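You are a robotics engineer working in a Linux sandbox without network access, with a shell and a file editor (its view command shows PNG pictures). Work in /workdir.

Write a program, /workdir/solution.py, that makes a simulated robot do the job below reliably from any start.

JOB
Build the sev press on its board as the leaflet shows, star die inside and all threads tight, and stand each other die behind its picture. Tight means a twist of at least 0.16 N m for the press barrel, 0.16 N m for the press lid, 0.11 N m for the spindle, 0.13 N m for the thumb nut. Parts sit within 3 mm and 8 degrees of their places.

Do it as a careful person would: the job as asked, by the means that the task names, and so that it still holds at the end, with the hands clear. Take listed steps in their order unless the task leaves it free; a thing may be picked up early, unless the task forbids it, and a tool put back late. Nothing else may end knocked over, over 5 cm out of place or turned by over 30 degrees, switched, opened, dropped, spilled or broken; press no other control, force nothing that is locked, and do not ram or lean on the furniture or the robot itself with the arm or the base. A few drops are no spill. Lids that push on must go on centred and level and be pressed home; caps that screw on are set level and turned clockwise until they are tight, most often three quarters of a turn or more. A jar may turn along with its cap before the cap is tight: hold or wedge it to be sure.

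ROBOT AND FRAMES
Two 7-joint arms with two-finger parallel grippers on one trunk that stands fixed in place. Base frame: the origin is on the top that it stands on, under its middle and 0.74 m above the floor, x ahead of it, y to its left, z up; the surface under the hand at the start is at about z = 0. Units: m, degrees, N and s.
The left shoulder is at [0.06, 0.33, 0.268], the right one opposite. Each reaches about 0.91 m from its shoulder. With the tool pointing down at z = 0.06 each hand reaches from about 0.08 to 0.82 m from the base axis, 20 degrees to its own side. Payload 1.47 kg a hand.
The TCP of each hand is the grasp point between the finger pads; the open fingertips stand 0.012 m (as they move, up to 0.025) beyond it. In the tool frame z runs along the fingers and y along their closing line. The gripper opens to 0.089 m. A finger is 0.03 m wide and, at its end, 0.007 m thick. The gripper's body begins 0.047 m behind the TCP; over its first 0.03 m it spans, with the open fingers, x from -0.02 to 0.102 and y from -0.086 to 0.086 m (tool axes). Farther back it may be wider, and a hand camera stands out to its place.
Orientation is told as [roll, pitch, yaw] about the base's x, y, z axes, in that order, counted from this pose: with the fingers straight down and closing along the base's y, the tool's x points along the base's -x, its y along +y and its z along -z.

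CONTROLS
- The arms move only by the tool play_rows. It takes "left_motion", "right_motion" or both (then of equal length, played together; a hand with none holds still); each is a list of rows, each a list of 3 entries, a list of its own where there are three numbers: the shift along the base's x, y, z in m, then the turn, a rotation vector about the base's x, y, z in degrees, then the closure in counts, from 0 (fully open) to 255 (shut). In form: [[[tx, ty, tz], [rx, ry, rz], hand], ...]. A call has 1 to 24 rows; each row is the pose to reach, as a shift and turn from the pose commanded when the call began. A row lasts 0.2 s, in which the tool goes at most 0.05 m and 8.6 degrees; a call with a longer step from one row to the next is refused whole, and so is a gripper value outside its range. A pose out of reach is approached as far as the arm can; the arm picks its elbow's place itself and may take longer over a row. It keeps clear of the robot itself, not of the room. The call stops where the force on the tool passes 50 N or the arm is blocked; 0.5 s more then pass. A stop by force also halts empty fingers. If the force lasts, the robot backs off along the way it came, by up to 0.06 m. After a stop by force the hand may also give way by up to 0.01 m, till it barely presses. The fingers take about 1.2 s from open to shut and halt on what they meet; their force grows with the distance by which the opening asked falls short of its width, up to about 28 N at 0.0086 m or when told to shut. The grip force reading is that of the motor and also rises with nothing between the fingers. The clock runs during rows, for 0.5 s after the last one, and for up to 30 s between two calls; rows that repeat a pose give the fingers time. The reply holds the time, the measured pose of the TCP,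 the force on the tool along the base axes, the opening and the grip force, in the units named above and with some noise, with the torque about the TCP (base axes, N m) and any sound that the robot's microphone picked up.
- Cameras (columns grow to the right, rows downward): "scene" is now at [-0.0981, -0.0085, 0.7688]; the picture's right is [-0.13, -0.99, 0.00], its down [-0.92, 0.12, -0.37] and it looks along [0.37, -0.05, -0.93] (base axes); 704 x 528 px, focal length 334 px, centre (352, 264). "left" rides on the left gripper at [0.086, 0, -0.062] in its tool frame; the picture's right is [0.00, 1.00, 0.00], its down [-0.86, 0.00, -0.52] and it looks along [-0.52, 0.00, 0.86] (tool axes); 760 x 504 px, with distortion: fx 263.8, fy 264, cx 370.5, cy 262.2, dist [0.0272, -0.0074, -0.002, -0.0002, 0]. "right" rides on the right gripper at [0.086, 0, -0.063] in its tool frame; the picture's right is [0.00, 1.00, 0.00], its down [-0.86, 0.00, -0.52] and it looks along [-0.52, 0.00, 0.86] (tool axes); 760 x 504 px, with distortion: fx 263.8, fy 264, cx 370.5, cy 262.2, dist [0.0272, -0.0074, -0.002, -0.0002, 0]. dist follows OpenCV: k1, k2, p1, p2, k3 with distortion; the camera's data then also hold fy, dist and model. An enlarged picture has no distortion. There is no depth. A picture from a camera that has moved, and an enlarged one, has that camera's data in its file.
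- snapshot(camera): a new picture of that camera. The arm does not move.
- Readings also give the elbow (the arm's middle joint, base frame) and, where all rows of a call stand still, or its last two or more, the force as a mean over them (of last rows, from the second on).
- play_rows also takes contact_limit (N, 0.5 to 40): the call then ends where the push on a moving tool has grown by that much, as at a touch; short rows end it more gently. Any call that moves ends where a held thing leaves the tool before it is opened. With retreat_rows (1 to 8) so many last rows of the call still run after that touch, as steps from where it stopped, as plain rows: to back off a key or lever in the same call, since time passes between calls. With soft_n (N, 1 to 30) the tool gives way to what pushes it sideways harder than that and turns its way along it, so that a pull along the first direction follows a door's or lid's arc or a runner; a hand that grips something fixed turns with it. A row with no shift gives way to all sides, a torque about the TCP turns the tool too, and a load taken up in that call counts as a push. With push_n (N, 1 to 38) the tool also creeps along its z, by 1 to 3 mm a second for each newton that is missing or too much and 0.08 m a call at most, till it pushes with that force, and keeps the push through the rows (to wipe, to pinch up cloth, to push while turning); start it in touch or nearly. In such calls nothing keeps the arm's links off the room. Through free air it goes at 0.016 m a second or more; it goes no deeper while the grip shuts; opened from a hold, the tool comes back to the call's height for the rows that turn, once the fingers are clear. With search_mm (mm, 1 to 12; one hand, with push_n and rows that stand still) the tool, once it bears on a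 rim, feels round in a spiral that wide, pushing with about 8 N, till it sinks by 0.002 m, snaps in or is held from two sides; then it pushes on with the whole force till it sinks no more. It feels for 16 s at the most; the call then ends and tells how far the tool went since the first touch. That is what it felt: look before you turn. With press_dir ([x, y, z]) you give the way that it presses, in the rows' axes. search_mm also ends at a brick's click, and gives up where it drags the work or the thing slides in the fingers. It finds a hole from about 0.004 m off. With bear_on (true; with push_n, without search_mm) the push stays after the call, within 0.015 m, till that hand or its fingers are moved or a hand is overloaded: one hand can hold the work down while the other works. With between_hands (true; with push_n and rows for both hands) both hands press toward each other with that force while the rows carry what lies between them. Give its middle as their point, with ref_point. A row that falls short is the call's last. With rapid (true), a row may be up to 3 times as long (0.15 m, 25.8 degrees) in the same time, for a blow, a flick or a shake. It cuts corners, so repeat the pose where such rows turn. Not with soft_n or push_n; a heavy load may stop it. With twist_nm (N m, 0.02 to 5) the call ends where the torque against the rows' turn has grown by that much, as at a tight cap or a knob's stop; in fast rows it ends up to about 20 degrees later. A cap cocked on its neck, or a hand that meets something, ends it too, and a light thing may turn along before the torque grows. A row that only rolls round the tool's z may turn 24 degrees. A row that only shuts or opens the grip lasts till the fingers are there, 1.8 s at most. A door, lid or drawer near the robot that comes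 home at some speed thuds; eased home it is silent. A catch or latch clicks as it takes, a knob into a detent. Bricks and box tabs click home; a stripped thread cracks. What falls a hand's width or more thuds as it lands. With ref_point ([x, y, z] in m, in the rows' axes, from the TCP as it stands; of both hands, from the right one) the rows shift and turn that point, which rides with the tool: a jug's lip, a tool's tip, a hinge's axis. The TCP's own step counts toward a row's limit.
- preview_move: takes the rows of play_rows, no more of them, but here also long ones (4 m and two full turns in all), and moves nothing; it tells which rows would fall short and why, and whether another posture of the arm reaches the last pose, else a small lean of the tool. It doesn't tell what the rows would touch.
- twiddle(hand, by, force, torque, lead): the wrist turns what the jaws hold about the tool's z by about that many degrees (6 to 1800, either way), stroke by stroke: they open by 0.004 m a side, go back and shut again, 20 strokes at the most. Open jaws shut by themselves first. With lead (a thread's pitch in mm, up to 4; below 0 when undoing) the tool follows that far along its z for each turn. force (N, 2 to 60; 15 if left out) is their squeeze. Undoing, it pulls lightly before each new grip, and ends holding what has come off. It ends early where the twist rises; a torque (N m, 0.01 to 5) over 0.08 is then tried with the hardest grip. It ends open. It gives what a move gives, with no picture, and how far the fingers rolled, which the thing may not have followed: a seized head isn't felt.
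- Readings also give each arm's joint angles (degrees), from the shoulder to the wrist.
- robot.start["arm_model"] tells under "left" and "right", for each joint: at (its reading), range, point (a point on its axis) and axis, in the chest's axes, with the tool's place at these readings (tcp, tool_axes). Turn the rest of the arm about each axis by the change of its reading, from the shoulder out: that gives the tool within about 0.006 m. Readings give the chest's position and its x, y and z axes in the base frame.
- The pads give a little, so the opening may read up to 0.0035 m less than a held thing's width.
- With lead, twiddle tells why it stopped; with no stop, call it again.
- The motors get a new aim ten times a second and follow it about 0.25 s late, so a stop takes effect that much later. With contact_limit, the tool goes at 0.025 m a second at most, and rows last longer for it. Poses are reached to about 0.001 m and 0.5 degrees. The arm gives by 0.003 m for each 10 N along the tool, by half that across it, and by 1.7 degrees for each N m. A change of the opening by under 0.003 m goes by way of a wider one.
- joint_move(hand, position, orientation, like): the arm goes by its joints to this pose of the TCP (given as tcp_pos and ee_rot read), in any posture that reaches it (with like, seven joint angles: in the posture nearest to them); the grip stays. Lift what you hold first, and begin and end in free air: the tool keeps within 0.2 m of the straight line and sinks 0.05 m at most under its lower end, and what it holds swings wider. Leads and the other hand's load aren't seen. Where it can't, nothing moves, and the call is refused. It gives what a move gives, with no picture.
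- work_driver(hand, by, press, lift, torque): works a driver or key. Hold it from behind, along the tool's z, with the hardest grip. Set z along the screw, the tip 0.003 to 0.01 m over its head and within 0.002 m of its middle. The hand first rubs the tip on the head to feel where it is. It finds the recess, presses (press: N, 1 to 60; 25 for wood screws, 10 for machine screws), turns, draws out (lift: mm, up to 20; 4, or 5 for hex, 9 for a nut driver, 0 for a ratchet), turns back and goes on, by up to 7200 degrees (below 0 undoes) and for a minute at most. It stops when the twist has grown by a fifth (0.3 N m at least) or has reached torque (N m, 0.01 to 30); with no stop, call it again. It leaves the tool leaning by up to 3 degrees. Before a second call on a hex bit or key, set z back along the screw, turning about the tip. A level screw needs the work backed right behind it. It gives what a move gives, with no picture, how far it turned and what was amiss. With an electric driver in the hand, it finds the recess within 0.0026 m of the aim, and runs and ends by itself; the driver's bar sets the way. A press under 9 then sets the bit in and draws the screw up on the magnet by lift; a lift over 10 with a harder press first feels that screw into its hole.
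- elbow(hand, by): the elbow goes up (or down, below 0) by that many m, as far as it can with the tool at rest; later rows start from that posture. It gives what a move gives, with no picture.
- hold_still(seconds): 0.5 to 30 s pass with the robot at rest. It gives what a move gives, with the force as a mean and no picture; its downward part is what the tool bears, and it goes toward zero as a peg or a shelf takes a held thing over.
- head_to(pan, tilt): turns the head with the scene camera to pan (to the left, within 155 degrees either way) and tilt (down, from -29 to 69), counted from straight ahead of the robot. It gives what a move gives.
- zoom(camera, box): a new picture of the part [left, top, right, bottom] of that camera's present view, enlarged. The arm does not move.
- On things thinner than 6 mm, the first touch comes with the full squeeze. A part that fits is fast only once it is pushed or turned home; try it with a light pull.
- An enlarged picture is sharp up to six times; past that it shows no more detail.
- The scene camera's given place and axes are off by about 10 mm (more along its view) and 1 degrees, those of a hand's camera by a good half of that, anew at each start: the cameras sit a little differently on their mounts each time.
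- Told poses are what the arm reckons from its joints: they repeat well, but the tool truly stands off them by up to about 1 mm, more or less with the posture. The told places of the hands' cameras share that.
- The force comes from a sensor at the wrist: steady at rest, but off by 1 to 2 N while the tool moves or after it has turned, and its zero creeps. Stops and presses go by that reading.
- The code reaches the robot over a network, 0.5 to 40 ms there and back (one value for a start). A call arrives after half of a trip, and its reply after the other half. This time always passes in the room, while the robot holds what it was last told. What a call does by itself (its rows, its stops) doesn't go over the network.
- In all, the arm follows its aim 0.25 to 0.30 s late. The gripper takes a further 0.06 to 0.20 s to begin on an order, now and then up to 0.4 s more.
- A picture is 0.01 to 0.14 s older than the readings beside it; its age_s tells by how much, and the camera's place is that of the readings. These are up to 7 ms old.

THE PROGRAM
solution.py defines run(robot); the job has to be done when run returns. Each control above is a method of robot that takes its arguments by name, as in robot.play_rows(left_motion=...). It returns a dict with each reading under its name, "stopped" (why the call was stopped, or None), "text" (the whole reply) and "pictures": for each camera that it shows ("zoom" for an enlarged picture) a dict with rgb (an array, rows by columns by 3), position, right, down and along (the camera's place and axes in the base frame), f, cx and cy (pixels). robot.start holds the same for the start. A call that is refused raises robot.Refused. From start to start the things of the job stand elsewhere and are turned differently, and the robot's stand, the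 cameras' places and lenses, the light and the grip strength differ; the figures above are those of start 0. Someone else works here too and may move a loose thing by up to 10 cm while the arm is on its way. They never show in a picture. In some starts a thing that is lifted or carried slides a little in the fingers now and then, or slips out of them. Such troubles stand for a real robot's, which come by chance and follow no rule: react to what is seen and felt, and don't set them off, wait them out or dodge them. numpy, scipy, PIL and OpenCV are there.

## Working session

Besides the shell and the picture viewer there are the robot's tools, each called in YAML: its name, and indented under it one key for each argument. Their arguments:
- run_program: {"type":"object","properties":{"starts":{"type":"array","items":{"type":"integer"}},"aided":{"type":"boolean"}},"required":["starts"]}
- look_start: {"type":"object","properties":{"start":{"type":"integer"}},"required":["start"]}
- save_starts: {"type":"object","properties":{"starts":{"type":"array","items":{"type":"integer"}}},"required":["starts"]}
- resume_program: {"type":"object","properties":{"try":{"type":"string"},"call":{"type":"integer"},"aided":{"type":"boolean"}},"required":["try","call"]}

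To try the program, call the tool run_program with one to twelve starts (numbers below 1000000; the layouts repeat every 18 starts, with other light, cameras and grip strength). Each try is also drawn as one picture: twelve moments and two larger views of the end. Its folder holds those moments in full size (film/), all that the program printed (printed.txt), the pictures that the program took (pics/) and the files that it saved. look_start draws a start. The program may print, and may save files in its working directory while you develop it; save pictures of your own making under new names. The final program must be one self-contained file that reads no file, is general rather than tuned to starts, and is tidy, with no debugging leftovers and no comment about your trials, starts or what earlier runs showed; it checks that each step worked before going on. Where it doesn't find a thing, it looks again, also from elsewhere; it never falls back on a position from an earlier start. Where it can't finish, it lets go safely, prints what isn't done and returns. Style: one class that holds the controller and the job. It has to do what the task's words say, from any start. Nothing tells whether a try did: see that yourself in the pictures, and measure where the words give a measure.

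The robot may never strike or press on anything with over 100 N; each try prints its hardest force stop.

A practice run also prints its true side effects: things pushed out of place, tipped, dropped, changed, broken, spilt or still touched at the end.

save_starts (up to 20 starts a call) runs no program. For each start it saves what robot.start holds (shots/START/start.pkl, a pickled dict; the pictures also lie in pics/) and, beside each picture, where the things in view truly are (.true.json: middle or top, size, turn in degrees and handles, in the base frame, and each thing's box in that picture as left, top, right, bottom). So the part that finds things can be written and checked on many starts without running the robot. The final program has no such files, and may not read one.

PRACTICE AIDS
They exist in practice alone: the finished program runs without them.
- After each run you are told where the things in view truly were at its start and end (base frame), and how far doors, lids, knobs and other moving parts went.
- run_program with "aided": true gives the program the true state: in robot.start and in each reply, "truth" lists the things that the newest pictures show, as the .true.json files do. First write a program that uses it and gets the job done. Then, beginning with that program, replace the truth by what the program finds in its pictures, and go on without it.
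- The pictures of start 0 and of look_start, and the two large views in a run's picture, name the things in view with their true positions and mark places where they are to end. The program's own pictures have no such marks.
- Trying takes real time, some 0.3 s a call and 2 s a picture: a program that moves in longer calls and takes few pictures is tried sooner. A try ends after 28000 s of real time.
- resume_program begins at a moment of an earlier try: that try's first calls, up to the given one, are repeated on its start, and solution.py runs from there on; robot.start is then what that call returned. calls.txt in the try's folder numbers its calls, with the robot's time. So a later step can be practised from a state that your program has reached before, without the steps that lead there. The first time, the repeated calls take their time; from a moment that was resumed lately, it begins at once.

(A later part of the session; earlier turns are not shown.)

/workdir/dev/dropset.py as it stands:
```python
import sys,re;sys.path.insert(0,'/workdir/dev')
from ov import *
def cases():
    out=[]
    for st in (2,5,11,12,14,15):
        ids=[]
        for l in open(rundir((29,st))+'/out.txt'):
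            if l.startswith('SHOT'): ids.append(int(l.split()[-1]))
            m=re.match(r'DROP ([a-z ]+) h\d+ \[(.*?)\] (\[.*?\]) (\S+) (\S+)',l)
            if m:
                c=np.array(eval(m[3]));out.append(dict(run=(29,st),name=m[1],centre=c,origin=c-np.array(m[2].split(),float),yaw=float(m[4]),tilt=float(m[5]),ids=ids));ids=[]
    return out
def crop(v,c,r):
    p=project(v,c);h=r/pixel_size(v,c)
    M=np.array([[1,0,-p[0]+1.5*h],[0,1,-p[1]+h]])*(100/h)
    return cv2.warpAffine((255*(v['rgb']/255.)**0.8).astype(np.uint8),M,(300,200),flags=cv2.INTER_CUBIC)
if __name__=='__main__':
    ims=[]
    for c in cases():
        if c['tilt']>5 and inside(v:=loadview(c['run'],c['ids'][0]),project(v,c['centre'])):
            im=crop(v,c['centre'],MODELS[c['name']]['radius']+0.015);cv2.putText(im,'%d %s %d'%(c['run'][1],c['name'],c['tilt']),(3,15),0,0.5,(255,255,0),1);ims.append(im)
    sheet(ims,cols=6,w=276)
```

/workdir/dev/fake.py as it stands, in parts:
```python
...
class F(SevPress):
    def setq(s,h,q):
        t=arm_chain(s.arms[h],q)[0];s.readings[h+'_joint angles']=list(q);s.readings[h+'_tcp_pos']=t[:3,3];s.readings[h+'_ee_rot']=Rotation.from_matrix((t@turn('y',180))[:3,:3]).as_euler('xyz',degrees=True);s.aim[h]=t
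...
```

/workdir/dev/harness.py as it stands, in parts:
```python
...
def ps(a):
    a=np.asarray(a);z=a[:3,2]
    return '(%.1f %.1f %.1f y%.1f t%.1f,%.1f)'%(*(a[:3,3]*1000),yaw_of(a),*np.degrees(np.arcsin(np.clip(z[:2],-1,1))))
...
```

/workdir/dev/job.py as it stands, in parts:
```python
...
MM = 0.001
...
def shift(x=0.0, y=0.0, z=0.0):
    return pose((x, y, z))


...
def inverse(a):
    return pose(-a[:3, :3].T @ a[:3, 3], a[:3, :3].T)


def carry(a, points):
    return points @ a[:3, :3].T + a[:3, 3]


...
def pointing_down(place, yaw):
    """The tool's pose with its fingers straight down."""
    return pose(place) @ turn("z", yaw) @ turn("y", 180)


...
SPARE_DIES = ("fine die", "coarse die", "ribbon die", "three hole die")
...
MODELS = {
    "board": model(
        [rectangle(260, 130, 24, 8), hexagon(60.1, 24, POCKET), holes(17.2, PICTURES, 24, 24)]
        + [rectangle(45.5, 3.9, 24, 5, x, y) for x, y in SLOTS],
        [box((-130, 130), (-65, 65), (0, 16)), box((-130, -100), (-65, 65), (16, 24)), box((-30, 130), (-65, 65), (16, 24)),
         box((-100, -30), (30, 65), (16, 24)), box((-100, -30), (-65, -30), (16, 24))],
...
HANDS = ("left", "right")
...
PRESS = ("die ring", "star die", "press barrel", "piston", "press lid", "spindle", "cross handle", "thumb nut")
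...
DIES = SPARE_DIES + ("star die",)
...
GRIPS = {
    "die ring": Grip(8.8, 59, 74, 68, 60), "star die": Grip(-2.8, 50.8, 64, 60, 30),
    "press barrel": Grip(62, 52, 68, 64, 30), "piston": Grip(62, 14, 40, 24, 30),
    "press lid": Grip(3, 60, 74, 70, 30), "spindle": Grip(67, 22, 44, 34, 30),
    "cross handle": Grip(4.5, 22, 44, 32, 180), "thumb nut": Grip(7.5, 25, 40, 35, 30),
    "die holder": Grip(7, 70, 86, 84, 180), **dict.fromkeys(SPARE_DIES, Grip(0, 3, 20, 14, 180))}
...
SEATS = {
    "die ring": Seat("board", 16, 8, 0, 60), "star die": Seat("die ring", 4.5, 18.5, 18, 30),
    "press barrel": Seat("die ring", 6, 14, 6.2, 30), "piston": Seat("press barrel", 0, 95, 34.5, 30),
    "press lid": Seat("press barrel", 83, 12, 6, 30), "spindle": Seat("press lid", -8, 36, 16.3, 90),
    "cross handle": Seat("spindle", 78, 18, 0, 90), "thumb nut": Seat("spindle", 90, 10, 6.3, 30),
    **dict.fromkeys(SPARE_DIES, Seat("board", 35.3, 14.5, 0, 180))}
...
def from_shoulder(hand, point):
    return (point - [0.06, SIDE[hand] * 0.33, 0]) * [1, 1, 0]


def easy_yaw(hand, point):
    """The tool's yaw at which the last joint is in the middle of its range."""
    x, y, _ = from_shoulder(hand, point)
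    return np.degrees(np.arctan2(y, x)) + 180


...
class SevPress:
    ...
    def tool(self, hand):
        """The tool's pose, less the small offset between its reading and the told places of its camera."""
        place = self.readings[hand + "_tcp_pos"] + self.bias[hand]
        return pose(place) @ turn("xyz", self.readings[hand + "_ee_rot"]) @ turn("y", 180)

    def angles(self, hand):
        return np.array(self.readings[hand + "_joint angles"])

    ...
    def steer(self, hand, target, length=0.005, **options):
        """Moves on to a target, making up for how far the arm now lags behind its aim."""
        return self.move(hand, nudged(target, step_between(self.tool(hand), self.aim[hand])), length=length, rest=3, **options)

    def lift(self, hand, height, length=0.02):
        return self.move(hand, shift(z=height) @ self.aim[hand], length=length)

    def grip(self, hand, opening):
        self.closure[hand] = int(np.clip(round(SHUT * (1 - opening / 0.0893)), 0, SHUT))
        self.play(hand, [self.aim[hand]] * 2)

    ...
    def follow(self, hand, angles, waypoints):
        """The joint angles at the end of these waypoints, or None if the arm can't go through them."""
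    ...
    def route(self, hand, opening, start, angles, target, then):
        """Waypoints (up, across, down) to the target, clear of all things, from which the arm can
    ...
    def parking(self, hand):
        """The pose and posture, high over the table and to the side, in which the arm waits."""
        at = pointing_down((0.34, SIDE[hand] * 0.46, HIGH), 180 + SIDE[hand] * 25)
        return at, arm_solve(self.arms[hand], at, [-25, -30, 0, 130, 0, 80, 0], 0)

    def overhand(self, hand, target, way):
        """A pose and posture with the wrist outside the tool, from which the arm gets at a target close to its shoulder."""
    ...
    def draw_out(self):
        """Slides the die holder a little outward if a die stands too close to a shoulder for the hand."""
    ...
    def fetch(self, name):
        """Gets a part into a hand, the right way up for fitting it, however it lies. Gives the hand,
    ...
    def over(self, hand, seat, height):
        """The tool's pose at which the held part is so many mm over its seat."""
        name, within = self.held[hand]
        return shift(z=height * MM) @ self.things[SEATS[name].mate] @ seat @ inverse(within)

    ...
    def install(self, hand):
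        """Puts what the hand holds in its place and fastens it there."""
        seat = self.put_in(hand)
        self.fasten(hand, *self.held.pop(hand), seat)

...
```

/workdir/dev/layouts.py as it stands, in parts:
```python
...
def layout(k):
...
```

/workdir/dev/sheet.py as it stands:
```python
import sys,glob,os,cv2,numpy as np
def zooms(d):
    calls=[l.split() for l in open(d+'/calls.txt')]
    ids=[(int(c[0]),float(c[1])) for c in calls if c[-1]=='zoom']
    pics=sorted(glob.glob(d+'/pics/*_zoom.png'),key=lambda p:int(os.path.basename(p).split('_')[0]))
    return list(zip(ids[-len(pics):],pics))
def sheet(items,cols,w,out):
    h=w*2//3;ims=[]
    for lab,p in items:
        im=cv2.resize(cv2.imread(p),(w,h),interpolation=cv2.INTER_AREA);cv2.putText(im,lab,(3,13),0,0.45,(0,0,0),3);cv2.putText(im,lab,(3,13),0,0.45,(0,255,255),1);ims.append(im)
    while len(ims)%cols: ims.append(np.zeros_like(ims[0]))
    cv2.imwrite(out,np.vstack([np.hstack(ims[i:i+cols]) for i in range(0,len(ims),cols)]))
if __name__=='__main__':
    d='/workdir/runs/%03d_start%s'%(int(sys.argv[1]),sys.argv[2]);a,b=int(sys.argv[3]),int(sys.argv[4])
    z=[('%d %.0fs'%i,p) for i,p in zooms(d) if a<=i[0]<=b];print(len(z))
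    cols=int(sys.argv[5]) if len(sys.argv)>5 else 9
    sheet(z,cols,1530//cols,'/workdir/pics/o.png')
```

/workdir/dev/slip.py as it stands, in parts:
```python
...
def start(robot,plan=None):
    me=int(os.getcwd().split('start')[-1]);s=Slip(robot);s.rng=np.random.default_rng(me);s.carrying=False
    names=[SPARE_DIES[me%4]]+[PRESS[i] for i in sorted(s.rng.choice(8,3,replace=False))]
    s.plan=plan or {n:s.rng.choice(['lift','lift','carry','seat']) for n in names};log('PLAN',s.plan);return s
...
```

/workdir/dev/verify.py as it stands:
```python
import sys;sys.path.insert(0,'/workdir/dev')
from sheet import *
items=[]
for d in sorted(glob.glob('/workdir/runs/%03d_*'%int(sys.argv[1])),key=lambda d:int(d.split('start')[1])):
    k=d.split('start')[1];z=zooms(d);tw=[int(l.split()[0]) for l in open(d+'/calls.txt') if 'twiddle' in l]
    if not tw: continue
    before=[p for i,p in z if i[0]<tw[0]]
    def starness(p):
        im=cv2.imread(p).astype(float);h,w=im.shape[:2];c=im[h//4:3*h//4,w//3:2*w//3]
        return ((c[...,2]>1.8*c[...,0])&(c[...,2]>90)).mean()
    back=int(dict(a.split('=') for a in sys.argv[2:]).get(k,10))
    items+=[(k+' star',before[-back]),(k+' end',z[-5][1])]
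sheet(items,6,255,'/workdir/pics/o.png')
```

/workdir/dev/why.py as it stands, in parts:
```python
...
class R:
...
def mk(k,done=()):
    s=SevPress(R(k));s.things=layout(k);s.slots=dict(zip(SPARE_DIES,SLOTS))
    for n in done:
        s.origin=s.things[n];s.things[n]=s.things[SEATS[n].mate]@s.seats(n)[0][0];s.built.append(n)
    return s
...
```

View /workdir/pics/o.png

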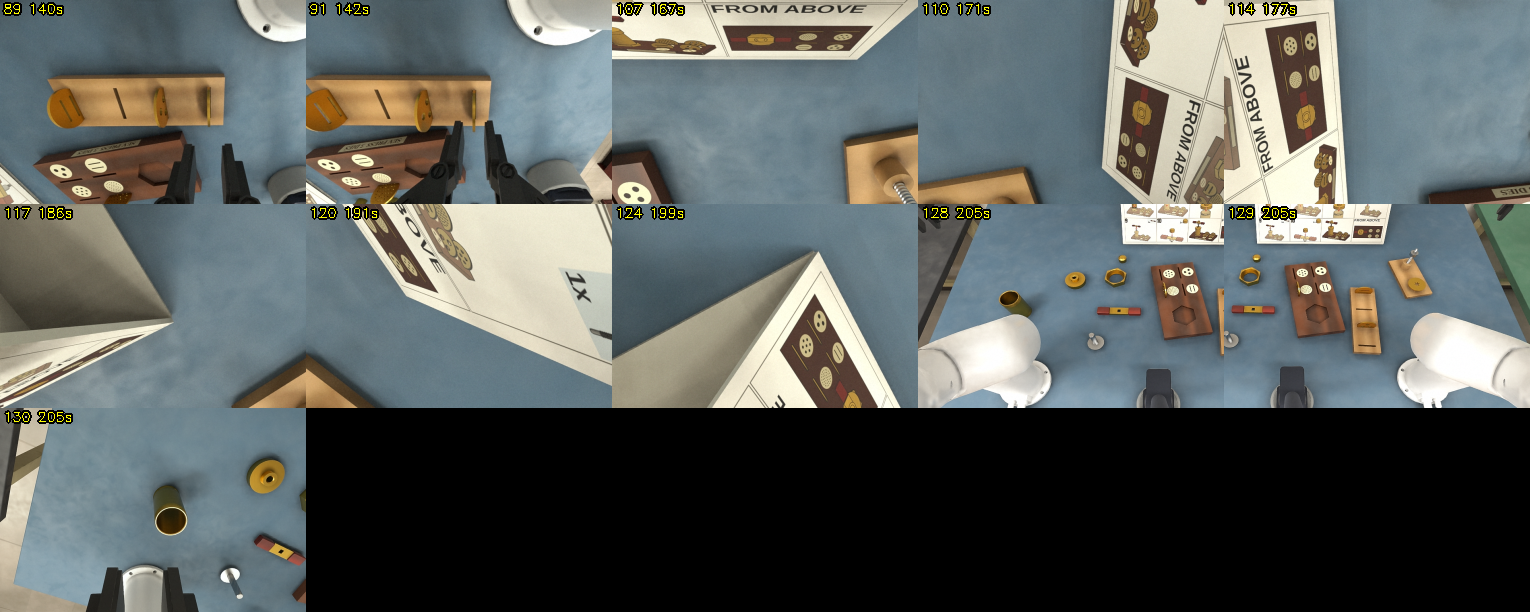

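```bash
cd /workdir; python3 dev/verify.py 51; cat dev/fake.py; cat dev/plan.py
```

```text
"""kinematic dry run of the recovery planners on random fallen poses"""
import sys;sys.path.insert(0,'/workdir/dev')
from why import *
import multiprocessing as mp,warnings;warnings.simplefilter('ignore')
class F(SevPress):
    def setq(s,h,q):
        t=arm_chain(s.arms[h],q)[0];s.readings[h+'_joint angles']=list(q);s.readings[h+'_tcp_pos']=t[:3,3];s.readings[h+'_ee_rot']=Rotation.from_matrix((t@turn('y',180))[:3,:3]).as_euler('xyz',degrees=True);s.aim[h]=t
    def play(s,h,poses,**o):
        q=s.angles(h)
        for p in poses[::2]+poses[-1:]:
            q=arm_solve(s.arms[h],p,q)
            if q is None: raise LookupError('short')
        s.setq(h,q);s.aim[h]=poses[-1]
        s.readings[h+'_grip_width']=s.width[h] if s.closure[h]==SHUT else 0.0893*(1-s.closure[h]/SHUT)
    def swing(s,h,q): s.setq(h,q)
    def in_reach(s,h,w): return s.follow(h,s.angles(h),w) is not None
    def locate(s,*a): return True
    def check_hold(s,h): pass
def lying(s,name,rng,kind):
    sh=MODELS[name];home=s.things.pop(name)
    R={'side':turn('y',{'piston':103,'spindle':84}.get(name,90)),'inv':turn('x',180),'flat':np.eye(4),'edge':turn('x',90),'lean':turn('y',25)}[kind]
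    if name=='die ring' and kind=='side': R=turn('x',90)
    for _ in range(300):
        at=turn('z',rng.uniform(0,360))@R@pose(-sh['middle']);at=pose(np.r_[home[:2,3]+rng.uniform(-.08,.08,2),-carry(at,sh['skin'])[:,2].min()])@at
        if distance(s.solids(),carry(at,sh['skin'])).min()>0.003: return at
        if name in SPARE_DIES and rng.uniform()<.3:
            at=shift(z=.0181)@at
            if distance(s.solids(),carry(at,sh['skin'])).min()>0 and distance(s.solids(),at[:3,3])<0.002: return at
CASES=[('thumb nut','side'),('thumb nut','inv'),('die ring','side'),('die ring','inv'),('press lid','side'),('press lid','inv'),('press barrel','side'),('piston','side'),('spindle','side'),('cross handle','edge'),('star die','flat'),('fine die','flat'),('ribbon die','flat')]
def lean(t): return '%d/%d'%(np.degrees(np.arctan2(t[2,0],-t[2,2])),np.degrees(np.arcsin(t[2,1])))
def one(a):
    k,(name,kind)=a;rng=np.random.default_rng(k);order=list(SPARE_DIES+PRESS)
    m=mk(k,order[:order.index(name)]);s=F(R(k));s.things=m.things;s.slots=m.slots;s.built=m.built;s.table=np.array([[-.15,-.75],[.78,.7]])
    for h in HANDS: s.setq(h,s.parking(h)[1])
    s.things[name]=at=lying(s,name,rng,kind);t0=time.time()
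    out='%2d %-12s %-4s r%3d gap%3d '%(k,name,kind,min(np.linalg.norm(from_shoulder(h,at[:3,3])) for h in HANDS)*1000,1000*distance(s.solids([name]),carry(at,MODELS[name]['skin'])).min())
    try:
        h=s.pick_up(name)
        if h is None:
            w=s.way_out(name);s.drag(name);return out+'DRAG %s %.0fs'%((w*1000).round(),time.time()-t0)
        w=s.held[h][1];c=carry(w,HOLDS[name][0].spot[:3,3])*1000;way=s.outlook(name,w,s.width[h]*1000)[1]
        out+='%s w%.0f lean %s x%.0f d%.1f %s %.0fs '%(h[0],s.width[h]*1000,lean(s.aim[h]),c[0],finger_tip(s.width[h])*1000-c[2],way,time.time()-t0)
        if way=='pass': g=s.hand_over(h);out+='-> %s %s'%(ps(s.aim[g]),s.angles(h).round())
        elif way=='lay':
            s.set_down(h);p=s.aim[h]@shift(z=.07)@w;out+='-> lean %s tilt %.0f drop %.0f'%(lean(s.aim[h]),angle_between(p[:3,2],UP),1+1000*carry(p,MODELS[name]['skin'])[:,2].min())
    except (RuntimeError,LookupError) as e: out+='FAIL '+str(e)
    return out+' %.0fs'%(time.time()-t0)
if __name__=='__main__':
    jobs=[(k,c) for c in CASES for k in eval(sys.argv[1]) if len(sys.argv)<4 or any(a in ' '.join(c) for a in sys.argv[3:])]
    with mp.Pool(2) as p: rs=p.map(one,jobs,1)
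    for r in rs:
        if sys.argv[2]=='all' or 'FAIL' in r or 'DRAG' in r: print(r)
    print(len(rs),'cases; longest',max(int(r.split()[-1][:-1]) for r in rs))
import sys;sys.path.insert(0,'/workdir/dev')
from layouts import *
class R:
    Refused=KeyError
    def __init__(s,k): s.start=pickle.load(open(f'/workdir/shots/{k}/start.pkl','rb'))
class Off(SevPress):
    def grip(s,h,o): s.readings[h+'_grip_width']=o
    def travel(s,options):
        for home in (0,1,2):
            for n,(h,t,then) in enumerate(options):
                st,an=s.homes(h)[home]
                w=s.route(h,st,an,t,then)
                if w is not None: s.info=(home,n,h,np.round(s.follow(h,an,w+list(then))).astype(int).tolist(),'lean%.0f'%angle_between(-t[:3,2],UP));return n
for k in map(int,sys.argv[1:]) if sys.argv[1:] else range(18):
    s=Off(R(k));s.things=layout(k)
    for n in list(SPARE_DIES)+list(PRESS):
        if n not in s.things: continue
        r=min(np.linalg.norm(from_shoulder(h,s.things[n][:3,3])) for h in HANDS)
        if r>0.2 and s.things[n][0,3]>0.15: del s.things[n];continue
        t=time.time()
        for h in HANDS: s.readings[h+'_grip_width']=0.088
        try: s.hover(n);print(k,n,'r%.0f'%(r*1000),s.info,'%.1fs'%(time.time()-t))
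        except RuntimeError as e: print(k,n,'r%.0f'%(r*1000),e,'%.1fs'%(time.time()-t))
        del s.things[n]
```

View /workdir/pics/o.png

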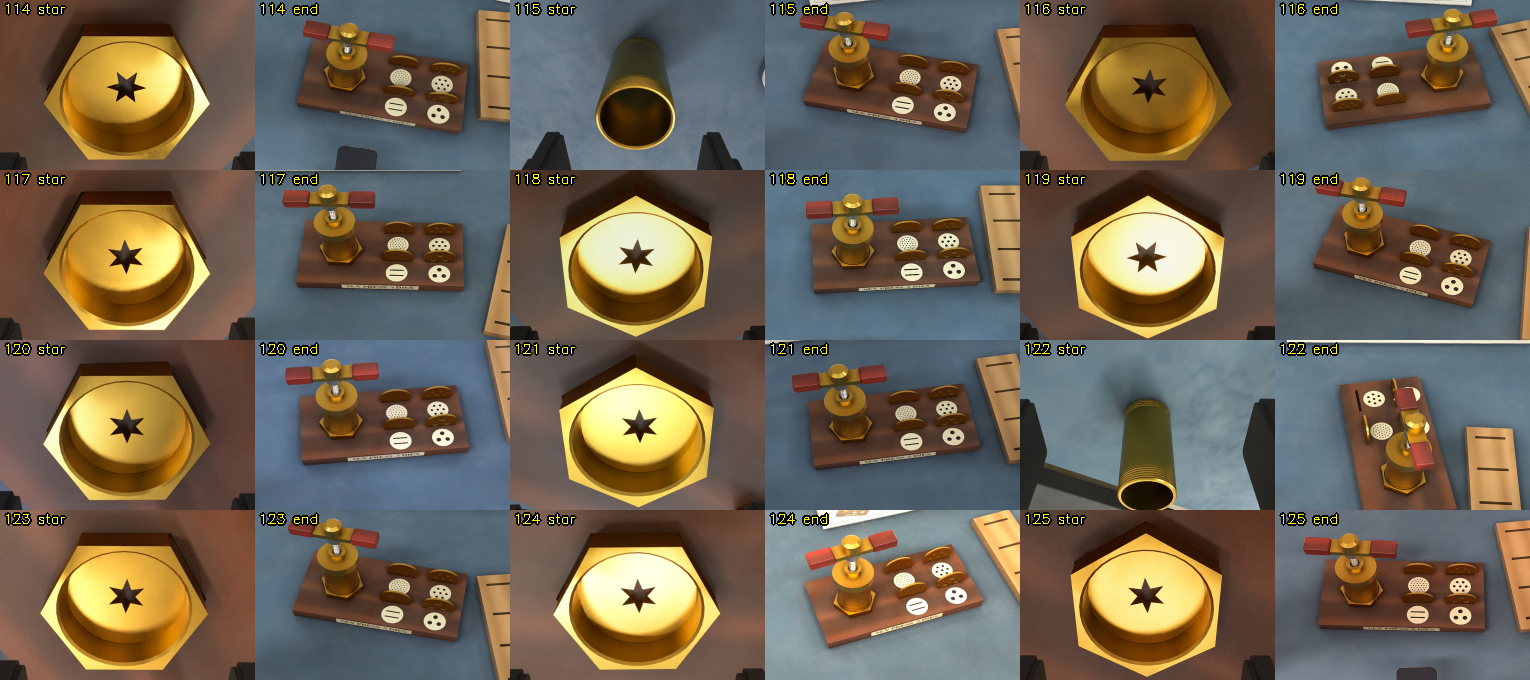

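```bash
cd /workdir; cat dev/why.py; cat dev/layouts.py | head -50; cat src/d_arm.py; nproc
```

```text
import sys;sys.path.insert(0,'/workdir/dev')
from harness import *
from layouts import layout
class R:
    Refused=Exception
    def __init__(s,k): s.start=pickle.load(open(f'/workdir/shots/{k}/start.pkl','rb'))
def mk(k,done=()):
    s=SevPress(R(k));s.things=layout(k);s.slots=dict(zip(SPARE_DIES,SLOTS))
    for n in done:
        s.origin=s.things[n];s.things[n]=s.things[SEATS[n].mate]@s.seats(n)[0][0];s.built.append(n)
    return s
if __name__=='__main__':
    k=int(sys.argv[1]);name=sys.argv[2];leans=eval(sys.argv[3]) if len(sys.argv)>3 else [0]
    order=list(SPARE_DIES)+list(PRESS)
    s=mk(k,order[:order.index(name)] if name not in SPARE_DIES else ())
    at=s.things[name];print(ps(at))
    for n,a in s.things.items():
        d=np.linalg.norm(a[:2,3]-at[:2,3])
        if d<0.2: print('  ',n,ps(a),round(d*1000))
    for hand in HANDS:
      if np.linalg.norm(from_shoulder(hand,at[:3,3]))>0.3: continue
      for lean in leans:
        for tool in s.grasps(name,lean):
            solids=s.solids(without=[name,'board','die holder','parts holder',*set(PRESS)&set(s.built)])
            room=s.clearance(s.hand_skin(hand,GRIPS[name].coming*MM,bare=True),[tool,shift(z=.03)@tool],solids)
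            target=shift(z=max(s.headroom(name,tool)+0.03,0.14-tool[2,3]))@tool
            rs=[s.route(hand,GRIPS[name].coming*MM,*st,target,[tool]) is not None for st in (s.parking(hand),s.overhand(hand,tool,1),s.overhand(hand,tool,-1))]
            print(hand,lean,'off %.0f'%wrap(tool_yaw(tool)-easy_yaw(hand,tool[:3,3])),'room %.1f'%(room*1000),rs)
import sys,json,glob;sys.path.insert(0,'/workdir/dev')
from harness import *
NM={'press board':'board','sev press leaflet':'leaflet'}
def layout(k):
    T={}
    for f in glob.glob(f'/workdir/shots/{k}/pics/*.true.json'):
        j=json.load(open(f));j=j if isinstance(j,list) else j.get('things',j.get('truth'))
        for t in j: T[NM.get(t['name'],t['name'])]=t
    th={n:shift(*t['centre'][:2])@turn('z',t['yaw']) for n,t in T.items() if n in FIXTURES+LOOSE}
    if 'die holder' in th:
        for n,y in zip(('coarse die','three hole die','fine die','ribbon die'),(-90,-30,30,90)): th[n]=th['die holder']@shift(0,y*MM,0.0294)@STANDING
        th['die holder']=th['die holder']@turn('z',90)
    if 'parts holder' in th:
        th['star die']=th['parts holder']@shift(0,-.04,.0255);th['spindle']=th['parts holder']@shift(0,.04,.012)
    return th
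if __name__=='__main__':
    for k in range(18):
        th=layout(k);out=[]
        for n,at in th.items():
            if n in FIXTURES: continue
            r=[np.hypot(at[0,3]-.06,at[1,3]-y) for y in(.33,-.33)]
            if min(r)<0.215 or at[0,3]<0.16: out.append('%s(%d,%d r%d/%d)'%(n.split()[-1] if 'die' not in n[-3:] else n.split()[0],*(at[:2,3]*1000),*(np.array(r)*1000)))
        p=carry(th['board'],np.array([-.065,0,0]))
        print(k,'pocket(%d,%d)'%tuple(p[:2]*1000),*out,'MISSING' if len(th)<16 else '',[n for n in FIXTURES+LOOSE if n not in th] or '')
    st=pickle.load(open('/workdir/shots/0/start.pkl','rb'));print(st['arm_model']['left']['range'])
# ---------------------------------------------------------------- the arms

def spin(axis, radians):
    cross = np.array([[0, -axis[2], axis[1]], [axis[2], 0, -axis[0]], [-axis[1], axis[0], 0]])
    return np.eye(3) + np.sin(radians) * cross + (1 - np.cos(radians)) * cross @ cross


def arm_chain(arm, angles):
    """The tool's pose, and the joints' points and axes, at these joint angles."""
    a, points, axes = arm["chest"], [], []
    for point, axis, angle in zip(arm["point"], arm["axis"], np.radians(angles - arm["at"])):
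        points.append(carry(a, point))
        axes.append(a[:3, :3] @ axis)
        turned = spin(axis, angle)
        a = a @ pose(point - turned @ point, turned)
    return a @ arm["tool"], np.array(points), np.array(axes)


def arm_solve(arm, target, angles, wrist=None):
    """Joint angles near the given ones for this tool pose, with joint 5 near wrist if that is
    given; None if there are none. The joints' ranges aren't heeded."""
    angles = np.array(angles, float)
    for _ in range(60):
        tool, points, axes = arm_chain(arm, angles)
        miss = step_between(tool, target) * [1, 1, 1, 0.3, 0.3, 0.3]
        jacobian = np.r_[np.cross(axes, tool[:3, 3] - points).T, 0.3 * axes.T]
        if wrist is not None:
            jacobian = np.r_[jacobian, [[0, 0, 0.002, 0, 0, 0, 0], [0, 0, 0, 0, 0.006, 0, 0]]]
            miss = np.r_[miss, np.radians([-0.002 * angles[2], 0.006 * (wrist - angles[4])])]
        step = np.degrees(np.linalg.solve(jacobian.T @ jacobian + 2e-5 * np.eye(7), jacobian.T @ miss))
        angles += step * min(1, 20 / (np.abs(step).max() + 1e-9))
        if np.abs(step).max() < 0.1:
            break
    return angles if np.linalg.norm(miss[:6]) < 0.002 else None


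def joint_room(arm, angles):
    """How many degrees each joint is from the end of its range."""
    return np.minimum(angles - arm["range"][:, 0], arm["range"][:, 1] - angles)


def segment_points(a, b, count):
    return a + np.linspace(0, 1, count)[:, None] * (b - a)


def between(a, b, length, degrees):
    """Evenly spaced poses from a (left out) to b."""
    step = step_between(a, b)
    count = max(1, int(np.ceil(max(np.linalg.norm(step[:3]) / length, np.degrees(np.linalg.norm(step[3:])) / degrees) - 1e-6)))
    return [nudged(a, step * (i + 1) / count) for i in range(count)]


def along(start, waypoints, length, degrees):
    legs = [(a, b) for a, b in zip([start] + waypoints, waypoints) if not np.allclose(a, b)]
    return [p for a, b in legs for p in between(a, b, length, degrees)] or [start]


def as_rows(start, poses, closure):
    steps = [step_between(start, p) for p in poses]
    return [[s[:3].tolist(), np.degrees(s[3:]).tolist(), closure] for s in steps]


2
```

```bash
cd /workdir; cat > dev/high.py <<'E'
"""dry run of the whole job: how high each part is carried"""
import sys;sys.path.insert(0,'/workdir/dev')
from fake import *
class G(F):
    top=0;swings=0;path=0
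    def note(s,h,poses):
        if h in s.held:
            n,w=s.held[h]
            for p in poses:
                s.top=max(s.top,carry(p@w,MODELS[n]['skin'])[:,2].min())
    def play(s,h,poses,**o):
        s.note(h,poses)
        if h in s.held: s.path+=len(poses)
        return F.play(s,h,poses,**o)
    def swing(s,h,q):
        s.swings+=h in s.held;F.swing(s,h,q);s.note(h,[s.aim[h]])
    def look_at(s,h,*a): return dict(tool=s.tool(h))
    def measure(s,v,n,g,*a): return g,1
    def insert(s,h,seat): s.steer(h,s.over(h,seat,SEATS[s.held[h][0]].rest))
    def fasten(s,h,n,w,seat):
        mate=SEATS[n].mate;s.things[n],s.carrier[n]=s.things[mate]@seat,mate;s.grip(h,GRIPS[n].leaving*MM);s.lift(h,.045)
def one(k):
    m=mk(k);s=G(R(k));s.things=m.things;s.slots=m.slots;s.table=np.array([[-.15,-.75],[.78,.7]])
    s.carrier={**dict.fromkeys(SPARE_DIES,'die holder'),'star die':'parts holder','spindle':'parts holder'}
    s.home={n:[(c,inverse(s.things[c])@s.things[n])] for n,c in s.carrier.items()}
    for h in HANDS: s.setq(h,s.parking(h)[1])
    out=[];t0=time.time()
    try:
        s.draw_out()
        for n in SPARE_DIES+PRESS:
            if n not in s.things: out.append(n+' ?');break
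            s.top=s.swings=s.path=0;r=min(np.linalg.norm(from_shoulder(h,s.things[n][:3,3])) for h in HANDS)
            h=s.fetch(n);b=s.angles(h)[5];s.install(h);s.built.append(n)
            if s.swings or s.top>(0.15 if n in DIES+('die ring','press barrel') else 0.235): out.append('%s(%s%s r%.0f z%.0f sw%d)'%(n.replace('press ','').replace(' die',''),h[0],'-' if b<0 else '+',r*1000,s.top*1000,s.swings))
    except (RuntimeError,LookupError) as e: out.append('FAIL %s %s'%(n,e))
    return '%2d %s %.0fs'%(k,' '.join(out),time.time()-t0)
if __name__=='__main__':
    with mp.Pool(2) as p:
        for r in p.imap(one,eval(sys.argv[1])): print(r,flush=True)
E
time python3 dev/high.py "range(18)"
```

```text
 0 cross handle(r+ r257 z244 sw0) thumb nut(r+ r284 z247 sw0) 6s
 1 cross handle(l+ r433 z244 sw0) thumb nut(l+ r456 z247 sw0) 4s
 2 cross handle(l+ r297 z244 sw0) thumb nut(r+ r212 z247 sw0) 5s
 3 star(r- r186 z577 sw6) cross handle(l+ r342 z244 sw0) thumb nut(r+ r295 z247 sw0) 25s
 4 cross handle(l+ r372 z244 sw0) thumb nut(r+ r144 z318 sw1) 8s
 5 cross handle(l+ r494 z244 sw0) thumb nut(l+ r354 z247 sw0) 4s
 6 lid(l- r175 z569 sw6) cross handle(l+ r336 z244 sw0) thumb nut(r+ r135 z247 sw0) 20s
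 7 star(r- r185 z577 sw6) cross handle(r+ r500 z244 sw0) thumb nut(l+ r223 z247 sw0) 21s
 8 cross handle(r+ r258 z244 sw0) thumb nut(l+ r419 z247 sw0) 4s
 9 cross handle(r+ r210 z321 sw1) thumb nut(l+ r341 z247 sw0) 6s
10 cross handle(r+ r452 z244 sw0) thumb nut(l+ r366 z247 sw0) 4s
11 cross handle(r+ r532 z244 sw0) thumb nut(r+ r221 z247 sw0) 4s
12 cross handle(l+ r357 z244 sw0) thumb nut(l+ r222 z247 sw0) 5s
13 cross handle(l+ r534 z244 sw0) thumb nut(l+ r508 z247 sw0) 5s
14 cross handle(r+ r312 z244 sw0) thumb nut(l+ r479 z247 sw0) 3s
15 cross handle(l+ r448 z244 sw0) thumb nut(r+ r198 z247 sw0) 4s
16 cross handle(l+ r485 z244 sw0) thumb nut(r+ r363 z247 sw0) 5s
17 cross handle(l+ r361 z244 sw0) thumb nut(r+ r175 z318 sw1) 7s
real	1m13.484s
user	2m18.673s
sys	0m3.020s
```

```bash
cd /workdir; python3 - <<'E'
import glob,re
for d in sorted(glob.glob('runs/04[45]_*')+glob.glob('runs/051_*'),key=lambda d:int(d.split('start')[1])):
    k=int(d.split('start')[1]);c=[l.split() for l in open(d+'/calls.txt')]
    s=''.join('J' if x[-1]=='joint_move' else 'T' if x[-1]=='twiddle' else '.' for x in c)
    print(k,k%18,[(m.start(),len(m.group()),s[:m.start()].count('T')) for m in re.finditer('J{4,}',s)])
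E
grep -n "layout" dev/lytest.py | head -3; python3 - <<'E'
import sys;sys.path.insert(0,'/workdir/dev')
from layouts import *
for k in (14,6,3):
    th=layout(k);print(k,{n:ps(a) for n,a in th.items() if n in('board','die holder','coarse die','parts holder')})
E
```

```text
90 0 [(331, 6, 1)]
91 1 []
92 2 [(206, 8, 0), (306, 6, 1)]
93 3 [(197, 6, 0)]
94 4 []
95 5 []
96 6 [(507, 6, 1), (657, 6, 4)]
97 7 [(195, 8, 0)]
98 8 [(170, 6, 0)]
99 9 []
100 10 [(111, 8, 0)]
101 11 []
102 12 [(309, 6, 1)]
103 13 [(229, 6, 0)]
104 14 [(97, 6, 0)]
105 15 []
106 16 [(285, 6, 0)]
107 17 []
108 0 [(331, 6, 1)]
109 1 []
110 2 [(245, 4, 0), (380, 6, 1)]
111 3 [(205, 6, 0)]
112 4 [(415, 6, 4)]
113 5 []
114 6 [(252, 6, 0), (331, 6, 1)]
115 7 [(189, 8, 0)]
116 8 []
117 9 []
118 10 [(107, 6, 0)]
119 11 []
120 12 [(363, 6, 1)]
121 13 [(175, 6, 0)]
122 14 [(97, 6, 0)]
123 15 []
124 16 [(256, 6, 0)]
125 17 []
14 {'board': '(323.0 -63.0 0.0 y8.0 t0.0,0.0)', 'parts holder': '(405.0 -363.0 0.0 y-79.0 t0.0,0.0)', 'die holder': '(247.0 -205.0 0.0 y-3.0 t0.0,0.0)', 'coarse die': '(157.1 -200.3 29.4 y-93.0 t-87.0,3.0)'}
6 {'board': '(218.0 -30.0 0.0 y-93.0 t0.0,0.0)', 'die holder': '(288.0 -219.0 0.0 y2.0 t0.0,0.0)', 'parts holder': '(238.0 -333.0 0.0 y-97.0 t0.0,0.0)', 'coarse die': '(198.1 -222.1 29.4 y-88.0 t-88.0,-2.0)'}
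3 {'board': '(350.0 -127.0 0.0 y-94.0 t0.0,0.0)', 'parts holder': '(218.0 -468.0 0.0 y-82.0 t0.0,0.0)', 'die holder': '(272.0 -326.0 0.0 y5.0 t0.0,0.0)', 'coarse die': '(182.3 -333.8 29.4 y-85.0 t-85.0,-5.0)'}
```

```bash
cd /workdir; cat > dev/ohr.py <<'E'
import sys;sys.path.insert(0,'/workdir/dev')
from fake import *
s=F(R(3));s.things={};s.table=np.array([[-.15,-.75],[.78,.7]]);h='right'
print(s.arms[h]['range'].tolist())
for way in (1,-1):
  for off in (0,90,180,270):
    p=np.array([.06+.17,-.33,.08]);t=pointing_down(p,easy_yaw(h,p)+off);at,q=s.overhand(h,t,way)
    w=s.route(h,.04,at,q,t,[])
    if w is None: print(way,off,'none');continue
    q=s.follow(h,q,w);out=[]
    for z in (.02,.08,.14):
        rs=[r for r in np.arange(.17,.5,.01) if s.follow(h,q,[shift(r-.17,0,0)@t,shift(r-.17,0,z-.08)@t]) is not None];out.append(round(max(rs,default=0)*1000))
    print(way,off,q.round(),out)
print('natural')
at,q=s.parking(h)
for off in (0,90,180,270):
    rs=[]
    for r in np.arange(.15,.3,.01):
        p=np.array([.06+r,-.33,.01]);t=pointing_down(p,easy_yaw(h,p)+off)
        if s.route(h,.04,at,q,shift(z=.13)@t,[t]) is not None: rs.append(round(r*1000))
    print(off,rs)
E
python3 dev/ohr.py; cat dev/full.py dev/harness.py | head -120
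```

```text
[[-175.0, 175.0], [-116.0, 118.0], [-175.0, 175.0], [-3.0, 181.0], [-175.0, 175.0], [-95.0, 178.0], [-175.0, 175.0]]
1 0 [  66.  -25.  -51.  161.  149.  -40. -138.] [490, 490, 490]
1 90 [ 66. -25. -51. 161. 149. -40. 132.] [490, 490, 490]
1 180 [ 66. -25. -51. 161. 149. -40.  42.] [490, 490, 490]
1 270 [ 66. -25. -51. 161. 149. -40. -48.] [490, 490, 490]
-1 0 [ -66.  -25.   51.  161. -149.  -40.  138.] [490, 490, 490]
-1 90 [ -66.  -25.   51.  161. -149.  -40.   48.] [490, 490, 490]
-1 180 [ -66.  -25.   51.  161. -149.  -40.  -42.] [490, 490, 490]
-1 270 [ -66.  -25.   51.  161. -149.  -40. -132.] [490, 490, 490]
natural
0 [230, 240, 250, 260, 270, 280, 290]
90 [230, 240, 250, 260, 270, 280, 290]
180 [200, 210, 220, 230, 240, 250, 260, 270, 280, 290]
270 [220, 230, 240, 250, 260, 270, 280, 290]
import sys; sys.path.insert(0,'/workdir/dev')
from harness import *
class Full(Dev):
    def prepare(s):
        Dev.prepare(s);s.report();s.checkpoint('prepared')
    def take(s,name,*a):
        h=Dev.take(s,name,*a);s.tr(name);return h
    def check_hold(s,h):
        w=s.held[h][1];SevPress.check_hold(s,h)
        if s.held[h][1] is not w: log('    SLID',s.held[h][0],np.round(step_between(w,s.held[h][1])*[1000,1000,1000,57,57,57],1))
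    def insert(s,hand,seat):
        n=s.held[hand][0];s.tr(n);Dev.insert(s,hand,seat);log('    height',round(s.height(hand,seat),1))
    def fit(s,name):
        try: Dev.fit(s,name)
        except Exception as e:
            log('TROUBLE',name,repr(e));log(traceback.format_exc() if type(e) not in(LookupError,RuntimeError) else '');s.checkpoint('trouble')
            for c in (s.robot.h,'scene'): s.look(c)
            s.tr(name);raise
        s.tr(name,'board');s.built.append(name);s.checkpoint(name);s.built.pop()
    def build(s):
        try: SevPress.build(s)
        except Exception:
            log(traceback.format_exc());s.checkpoint('failed');raise
@guarded
def run(robot):
    s=Full(robot);s.work();s.look('scene');s.tr(*s.truth)
import sys,os,time,pickle,functools,traceback,glob
import numpy as np,cv2
import job
from job import *
np.set_printoptions(precision=4,suppress=True,linewidth=200)
def ps(a):
    a=np.asarray(a);z=a[:3,2]
    return '(%.1f %.1f %.1f y%.1f t%.1f,%.1f)'%(*(a[:3,3]*1000),yaw_of(a),*np.degrees(np.arcsin(np.clip(z[:2],-1,1))))
def fmt(x):
    if isinstance(x,np.ndarray): return ps(x) if x.shape==(4,4) else (str(x) if x.size<8 else '..')
    if isinstance(x,dict): return 'v%s'%x.get('id') if 'rgb' in x else '{..}'
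    if isinstance(x,(list,tuple)): return '['+' '.join(fmt(y) for y in x[:4])+(' +%d'%(len(x)-4) if len(x)>4 else '')+']'
    if isinstance(x,(float,np.floating)): return '%.4g'%x
    return str(x)
def rundir(r): return glob.glob('/workdir/runs/%03d_*'%r)[0] if isinstance(r,int) else '/workdir/runs/%03d_start%d'%tuple(r)
def angle_between(a,b): return np.degrees(np.arccos(np.clip(a@b,-1,1)))
job.print=lambda *a:log('PRINT',*a)
class Proxy:
    def __init__(s,r,n=0): s._r=r;s.n=n;s.cap=n+(300 if n else 1150);s.h='left';s.start=r.start;s.Refused=r.Refused
    def __getattr__(s,k):
        def f(**kw):
            s.n+=1
            if s.n>s.cap: raise SystemError('too many calls')
            try: r=getattr(s._r,k)(**kw)
            except s.Refused as e: log(f'  #{s.n} {k} REFUSED {e}');raise
            if k in('zoom','snapshot'): return r
            if k=='preview_move':
                if 'every row' not in r['text']: log(f'  #{s.n} preview',r['text'][:130])
                return r
            h=kw.get('hand') or ('left' if 'left_motion' in kw else 'right' if 'right_motion' in kw else getattr(s,'h','left'));s.h=h
            o={a:b for a,b in kw.items() if not a.endswith('_motion') and a not in('hand','like','position','orientation')}
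            m=kw.get(h+'_motion');extra=[l for l in r['text'].split('\n') if not l.startswith(('clock','left_','right_','chest','head pan','left joints allow','right joints allow'))]
            log(f"  #{s.n} t{r['clock']} {k[:5]} {h[0]}{len(m) if m else ''} {o or ''} p{np.round(np.array(r[h+'_tcp_pos'])*1000,1).tolist()} r{r[h+'_ee_rot']} F{r.get(h+'_mean force',r[h+'_contact_force'])} Tz{r[h+'_ft_torque'][2]} w{r[h+'_grip_width']*1000:.1f}/{r[h+'_gripper_force']} q{[round(x) for x in r[h+'_joint angles']]}",*extra)
            return r
        return f
OUT=None;T0=time.time()
def log(*a): print(*a,file=OUT,flush=True)
QUIET={'ways_up','at_hand','put_in','on_table','painted','haunts','way_out','measure_table','obstacles','forget','shut','shunned','holds','outlook','ways_to_grip','travel_cheaply','overviews','views_around','unexplained','strays','measure_lying','home_of','search_lying','call','arm_model','tool','angles','opening','solids','play','move','lift','grip','hand_skin','clearance','follow','in_reach','route','homes','occluders','look','park','go_home','rise','look_at','ranked','locate','grips','place','riders','grasps','headroom','seats','over','height','twist','steer','views_of','travel','parking','overhand','swing','sighting','persist','centre_on','feel_load','work','build','add'}
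STATE=['aim','closure','lens','mount','head','correction','things','held','slot','built','arms']
class Dev(SevPress):
    def __init__(s,robot,resume=None):
        global OUT;OUT=open('out.txt','w');os.makedirs('v',exist_ok=True);s.nv=0;s.depth=0
        if resume is None: SevPress.__init__(s,Proxy(robot))
        else:
            s.__dict__.update(pickle.load(open(rundir(resume[0])+'/cp_%d.pkl'%resume[1],'rb')));s.robot=Proxy(robot,resume[1])
            s.last_seen={k:v if v.ndim==2 else pose(v) for k,v in s.last_seen.items()}
        s.truth={t['name']:t for t in robot.start.get('truth',[])}
    def checkpoint(s,tag=''):
        d={k:v for k,v in s.__dict__.items() if k not in('robot','depth')};d['readings']={k:v for k,v in s.readings.items() if k!='pictures'}
        pickle.dump(d,open('cp_%d.pkl'%s.robot.n,'wb'));log('CHECKPOINT',s.robot.n,tag,'real %.0f'%(time.time()-T0))
    def look(s,*a,**k):
        v=SevPress.look(s,*a,**k);s.nv+=1;v['id']=s.robot.n
        for t in s.readings.get('truth',[]) or []: s.truth[t['name']]=t
        d={k:x for k,x in v.items() if k!='rgb'};d.update(joints={h:s.angles(h) for h in HANDS},table=s.table,home=s.home,slots=s.slots,things=dict(s.things),held=dict(s.held),truth=dict(s.truth))
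        pickle.dump(d,open('v/%d.pkl'%v['id'],'wb'))
        return v
    def tr(s,*names):
        for n in names:
            t=s.truth.get({'board':'press board'}.get(n,n))
            at=s.things.get(n)
            for h,(m,w) in s.held.items():
                if m==n: at=s.tool(h)@w
            log('    TRUTH',n,ps(at) if at is not None else None,t and {k:v for k,v in t.items() if k not in('name','size','box','boxes')})
    def report(s):
        for n,at in s.things.items():
            t=s.truth.get({'board':'press board','leaflet':'sev press leaflet'}.get(n,n))
            log('   ',n,ps(at),(t['centre'],t['yaw'],t['tilt'],t['foot_top_z']) if t else '')
def wrapm(name,f):
    @functools.wraps(f)
    def g(s,*a,**k):
        n0=s.robot.n;leaf=name in('measure','search','adjust')
        if not leaf: log(' '*s.depth+'>',name,*[fmt(x) for x in a],*[f'{p}={fmt(x)}' for p,x in k.items()])
        s.depth+=1
        try: r=f(s,*a,**k)
        finally: s.depth-=1
        if leaf: log(' '*s.depth+'=',name,*[fmt(x) for x in a[:3]],'->',fmt(r))
        elif r is not None: log(' '*s.depth+'<',name,fmt(r))
        return r
    return g
for name,f in list(vars(SevPress).items()):
    if callable(f) and not isinstance(f,staticmethod) and not name.startswith('_') and name not in QUIET: setattr(Dev,name,wrapm(name,f))
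_detect=job.detect
def detect_logged(view,shape,*a):
    r=_detect(view,shape,*a)
    if r and OUT and r[0]>0.4: log('      detect',fmt(view),[n for n,m in MODELS.items() if m is shape][0],fmt(r))
    return r
job.detect=detect_logged
def guarded(f):
    def g(robot):
        try: f(robot)
        except Exception: log(traceback.format_exc());print(traceback.format_exc()[-600:])
        log('real %.0f'%(time.time()-T0))
    return g
def loadview(run,i):
```

```bash
cd /workdir; ls runs | tail -50 | tr '\n' ' '; for d in runs/050_start104; do grep -n "fit coarse" -A45 $d/out.txt | cut -c1-230 | head -70; done
```

```text
043_start80 043_start81 043_start83 043_start84 043_start86 043_start89 044_start100 044_start101 044_start90 044_start91 044_start92 044_start93 044_start94 044_start95 044_start96 044_start97 044_start98 044_start99 045_start102 045_start103 045_start104 045_start105 045_start106 045_start107 045_start108 045_start109 045_start110 045_start111 045_start112 045_start113 046_start111 047_start111 048_start111 049_start111 050_start104 050_start110 050_start112 050_start113 051_start114 051_start115 051_start116 051_start117 051_start118 051_start119 051_start120 051_start121 051_start122 051_start123 051_start124 051_start125 244:> fit coarse die
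245- > fetch coarse die
246-  > take coarse die
247-   > seize coarse die [left right]
248-    > hover coarse die [left right]
249-  #181 t254.7 play_ l2  p[342.9, -19.4, 104.6] r[-0.1, -0.3, -171.3] F[-0.07, 0.13, -0.1] Tz0.0 w20.0/0.0 q[16, 8, 35, 131, -7, 43, 64]
250-  #182 preview left hand would fall short: row 5, 6 (row 5: the arm would meet the other arm; short by 0.022 m and 9.0 degrees; no clear posture 
251-  #183 preview left hand would fall short: row 4, 5, 6 (row 4: the arm would meet the robot's body; short by 0.002 m and 8.0 degrees; no clear po
252-  #185 t257.2 play_ l7  p[342.6, -18.9, 349.5] r[0.0, -0.2, -171.3] F[0.1, 0.1, -0.3] Tz0.0 w20.0/0.1 q[15, -7, 34, 103, 4, 83, 56]
253-  #186 t259.2 joint l  p[339.8, 460.5, 349.8] r[0.0, 0.2, -155.1] F[-0.1, -0.1, 0.1] Tz0.0 w20.0/0.1 q[-24, -33, 0, 127, 0, 86, 0]
254-  #187 preview left hand would fall short: row 6, 7, 8 (row 6: the arm would meet the other arm; short by 0.105 m and 0.0 degrees; no clear postu
255-  #188 preview left hand would fall short: row 6, 7, 8 (row 6: the arm would meet the other arm; short by 0.108 m and 0.0 degrees; no clear postu
256-  #189 t264.7 joint r  p[236.6, -92.2, 350.2] r[-0.1, 0.0, 87.0] F[0.0, -0.5, -0.1] Tz0.01 w80.1/0.1 q[136, -20, -63, 104, 162, -85, -10]
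257-  #190 t266.5 play_ r2  p[236.6, -92.1, 350.2] r[-0.1, 0.0, 87.0] F[0.08, -0.38, 0.03] Tz0.01 w19.5/0.0 q[137, -20, -63, 104, 162, -85, -11]
258-  #192 t270.3 play_ r16  p[158.0, -200.3, 139.9] r[-0.1, 0.0, 87.0] F[-0.09, -0.25, -0.88] Tz0.0 w19.5/0.1 q[114, -37, -41, 158, 151, -55, 10]
259-    < hover [right (0.0 0.0 24.5 y-0.0 t-0.0,89.9)]
260-    = measure v193 die holder (246.8 -204.5 0.3 y176.9 t0.1,0.1) -> [(245.8 -204.9 0.9 y176.6 t0.1,0.1) 0.9765]
261-  #194 t272.2 play_ r6  p[157.4, -200.1, 88.3] r[0.1, 0.0, 86.6] F[-0.11, -0.32, -0.4] Tz0.0 w19.5/0.0 q[117, -28, -47, 162, 149, -42, 10]
262-    = measure v195 die holder (245.8 -204.9 0.9 y176.6 t0.1,0.1) -> [(245.7 -205.1 0.9 y176.6 t0.1,0.1) 0.9733]
263-  #196 t273.8 play_ r4  p[156.4, -200.1, 83.9] r[0.1, 0.0, 86.6] F[-0.17, -0.54, -0.2] Tz0.0 w19.5/0.0 q[117, -27, -48, 162, 149, -41, 10]
264-    > close_in right coarse die (0.0 0.0 24.5 y-0.0 t-0.0,89.9) 3
265-  #197 t276.1 play_ r9 {'contact_limit': 6} p[157.0, -199.9, 55.7] r[0.0, 0.0, 86.6] F[0.09, -0.06, -0.07] Tz0.0 w19.5/0.2 q[121, -20, -54, 163, 150, -33, 8]
266-  #198 t277.7 play_ r2  p[156.9, -200.0, 55.6] r[0.1, 0.0, 86.6] F[0.03, -0.03, 0.1] Tz0.01 w3.1/25.3 q[121, -20, -54, 163, 150, -33, 8]
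267-   < seize [right (0.0 0.0 24.5 y-0.0 t-0.0,89.9)]
268-   > lift_off right coarse die (0.1 0.0 25.2 y-0.0 t-0.0,89.9)
269-  #199 t279.9 play_ r8  p[157.1, -200.0, 85.2] r[0.1, 0.0, 86.6] F[0.14, -0.07, -0.6] Tz0.0 w3.1/24.5 q[118, -28, -48, 162, 149, -42, 11]
270-  < take right
271-    TRUTH coarse die (156.2 -199.8 59.9 y-93.4 t-86.6,3.4) {'centre': [0.157, -0.199, 0.03], 'yaw': -93.0, 'tilt': 0, 'foot_top_z': [0.004, 0.055]}
272- < fetch right
273- > install right
274-  > bring right
275-  #201 t283.2 play_ r9  p[209.0, -129.2, 350.1] r[0.0, 0.0, 86.6] F[0.0, -0.1, -0.8] Tz-0.01 w3.1/25.2 q[126, -28, -47, 114, 160, -87, -2]
276-  #202 t284.5 joint r  p[409.6, -120.8, 385.3] r[-33.7, -24.2, 84.5] F[-0.4, 0.1, -0.5] Tz-0.01 w3.1/25.3 q[99, -28, -38, 115, 134, -57, -3]
277-  #203 t285.8 joint r  p[537.7, -170.0, 503.5] r[-71.5, -24.8, 104.5] F[0.3, -0.1, -0.1] Tz0.05 w3.1/24.8 q[74, -29, -30, 118, 108, -29, -2]
278-  #204 t287.2 joint r  p[570.3, -272.2, 601.0] r[-87.9, 0.1, 105.5] F[0.2, -0.3, -1.0] Tz0.08 w3.1/24.7 q[48, -30, -22, 120, 81, -14, -1]
279-  #205 t288.6 joint r  p[539.8, -142.6, 603.0] r[-88.8, -0.7, 135.4] F[0.0, -0.1, -0.6] Tz0.03 w3.1/24.4 q[49, -30, -22, 120, 81, 16, -2]
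280-  #206 t290.2 joint r  p[506.9, -242.1, 501.6] r[-52.3, 24.9, 152.9] F[0.3, -0.7, -0.1] Tz0.11 w3.1/24.8 q[13, -32, -12, 124, 40, 50, -1]
281-  #207 t291.8 joint r  p[339.2, -460.4, 350.1] r[-0.2, 0.2, 155.0] F[-0.1, 0.0, -0.6] Tz-0.01 w3.1/24.9 q[-24, -33, 0, 127, 0, 86, 0]
282-  #209 t297.2 play_ r24  p[410.8, -8.1, 150.0] r[0.0, -0.2, -171.4] F[0.1, -0.1, -0.7] Tz0.0 w3.1/24.8 q[-3, 10, 47, 122, -9, 52, 40]
283-  #210 t298.8 play_ r5  p[410.6, -9.0, 99.7] r[0.0, -0.3, -171.5] F[0.19, -0.11, -0.81] Tz0.0 w3.1/25.5 q[0, 16, 44, 125, -15, 44, 45]
284-   = measure v211 board (323.9 -62.1 -0.3 y8.6 t-0.0,0.0) -> [(322.6 -62.3 -0.3 y8.3 t-0.0,0.0) 1]
285-  < bring (92.0 40.0 35.3 y0.0 t-0.0,-90.0)
286-    TRUTH coarse die (409.7 -8.7 74.4 y8.5 t8.5,-81.5) {'centre': [0.41, -0.009, 0.068], 'yaw': 9.0, 'tilt': 2, 'foot_top_z': [0.042, 0.094]}
287-  > insert right (92.0 40.0 35.3 y0.0 t-0.0,-90.0)
288-  #212 t300.8 play_ r6 {'contact_limit': 5} p[408.7, -9.2, 87.0] r[0.0, -0.3, -171.5] F[0.23, 0.18, -0.5] Tz0.0 w3.1/25.0 q[1, 17, 43, 126, -17, 43, 46]
289-   = measure v213 board (322.6 -62.3 -0.3 y8.3 t-0.0,0.0) -> [(322.5 -62.3 -0.2 y8.3 t0.0,0.0) 1]
```

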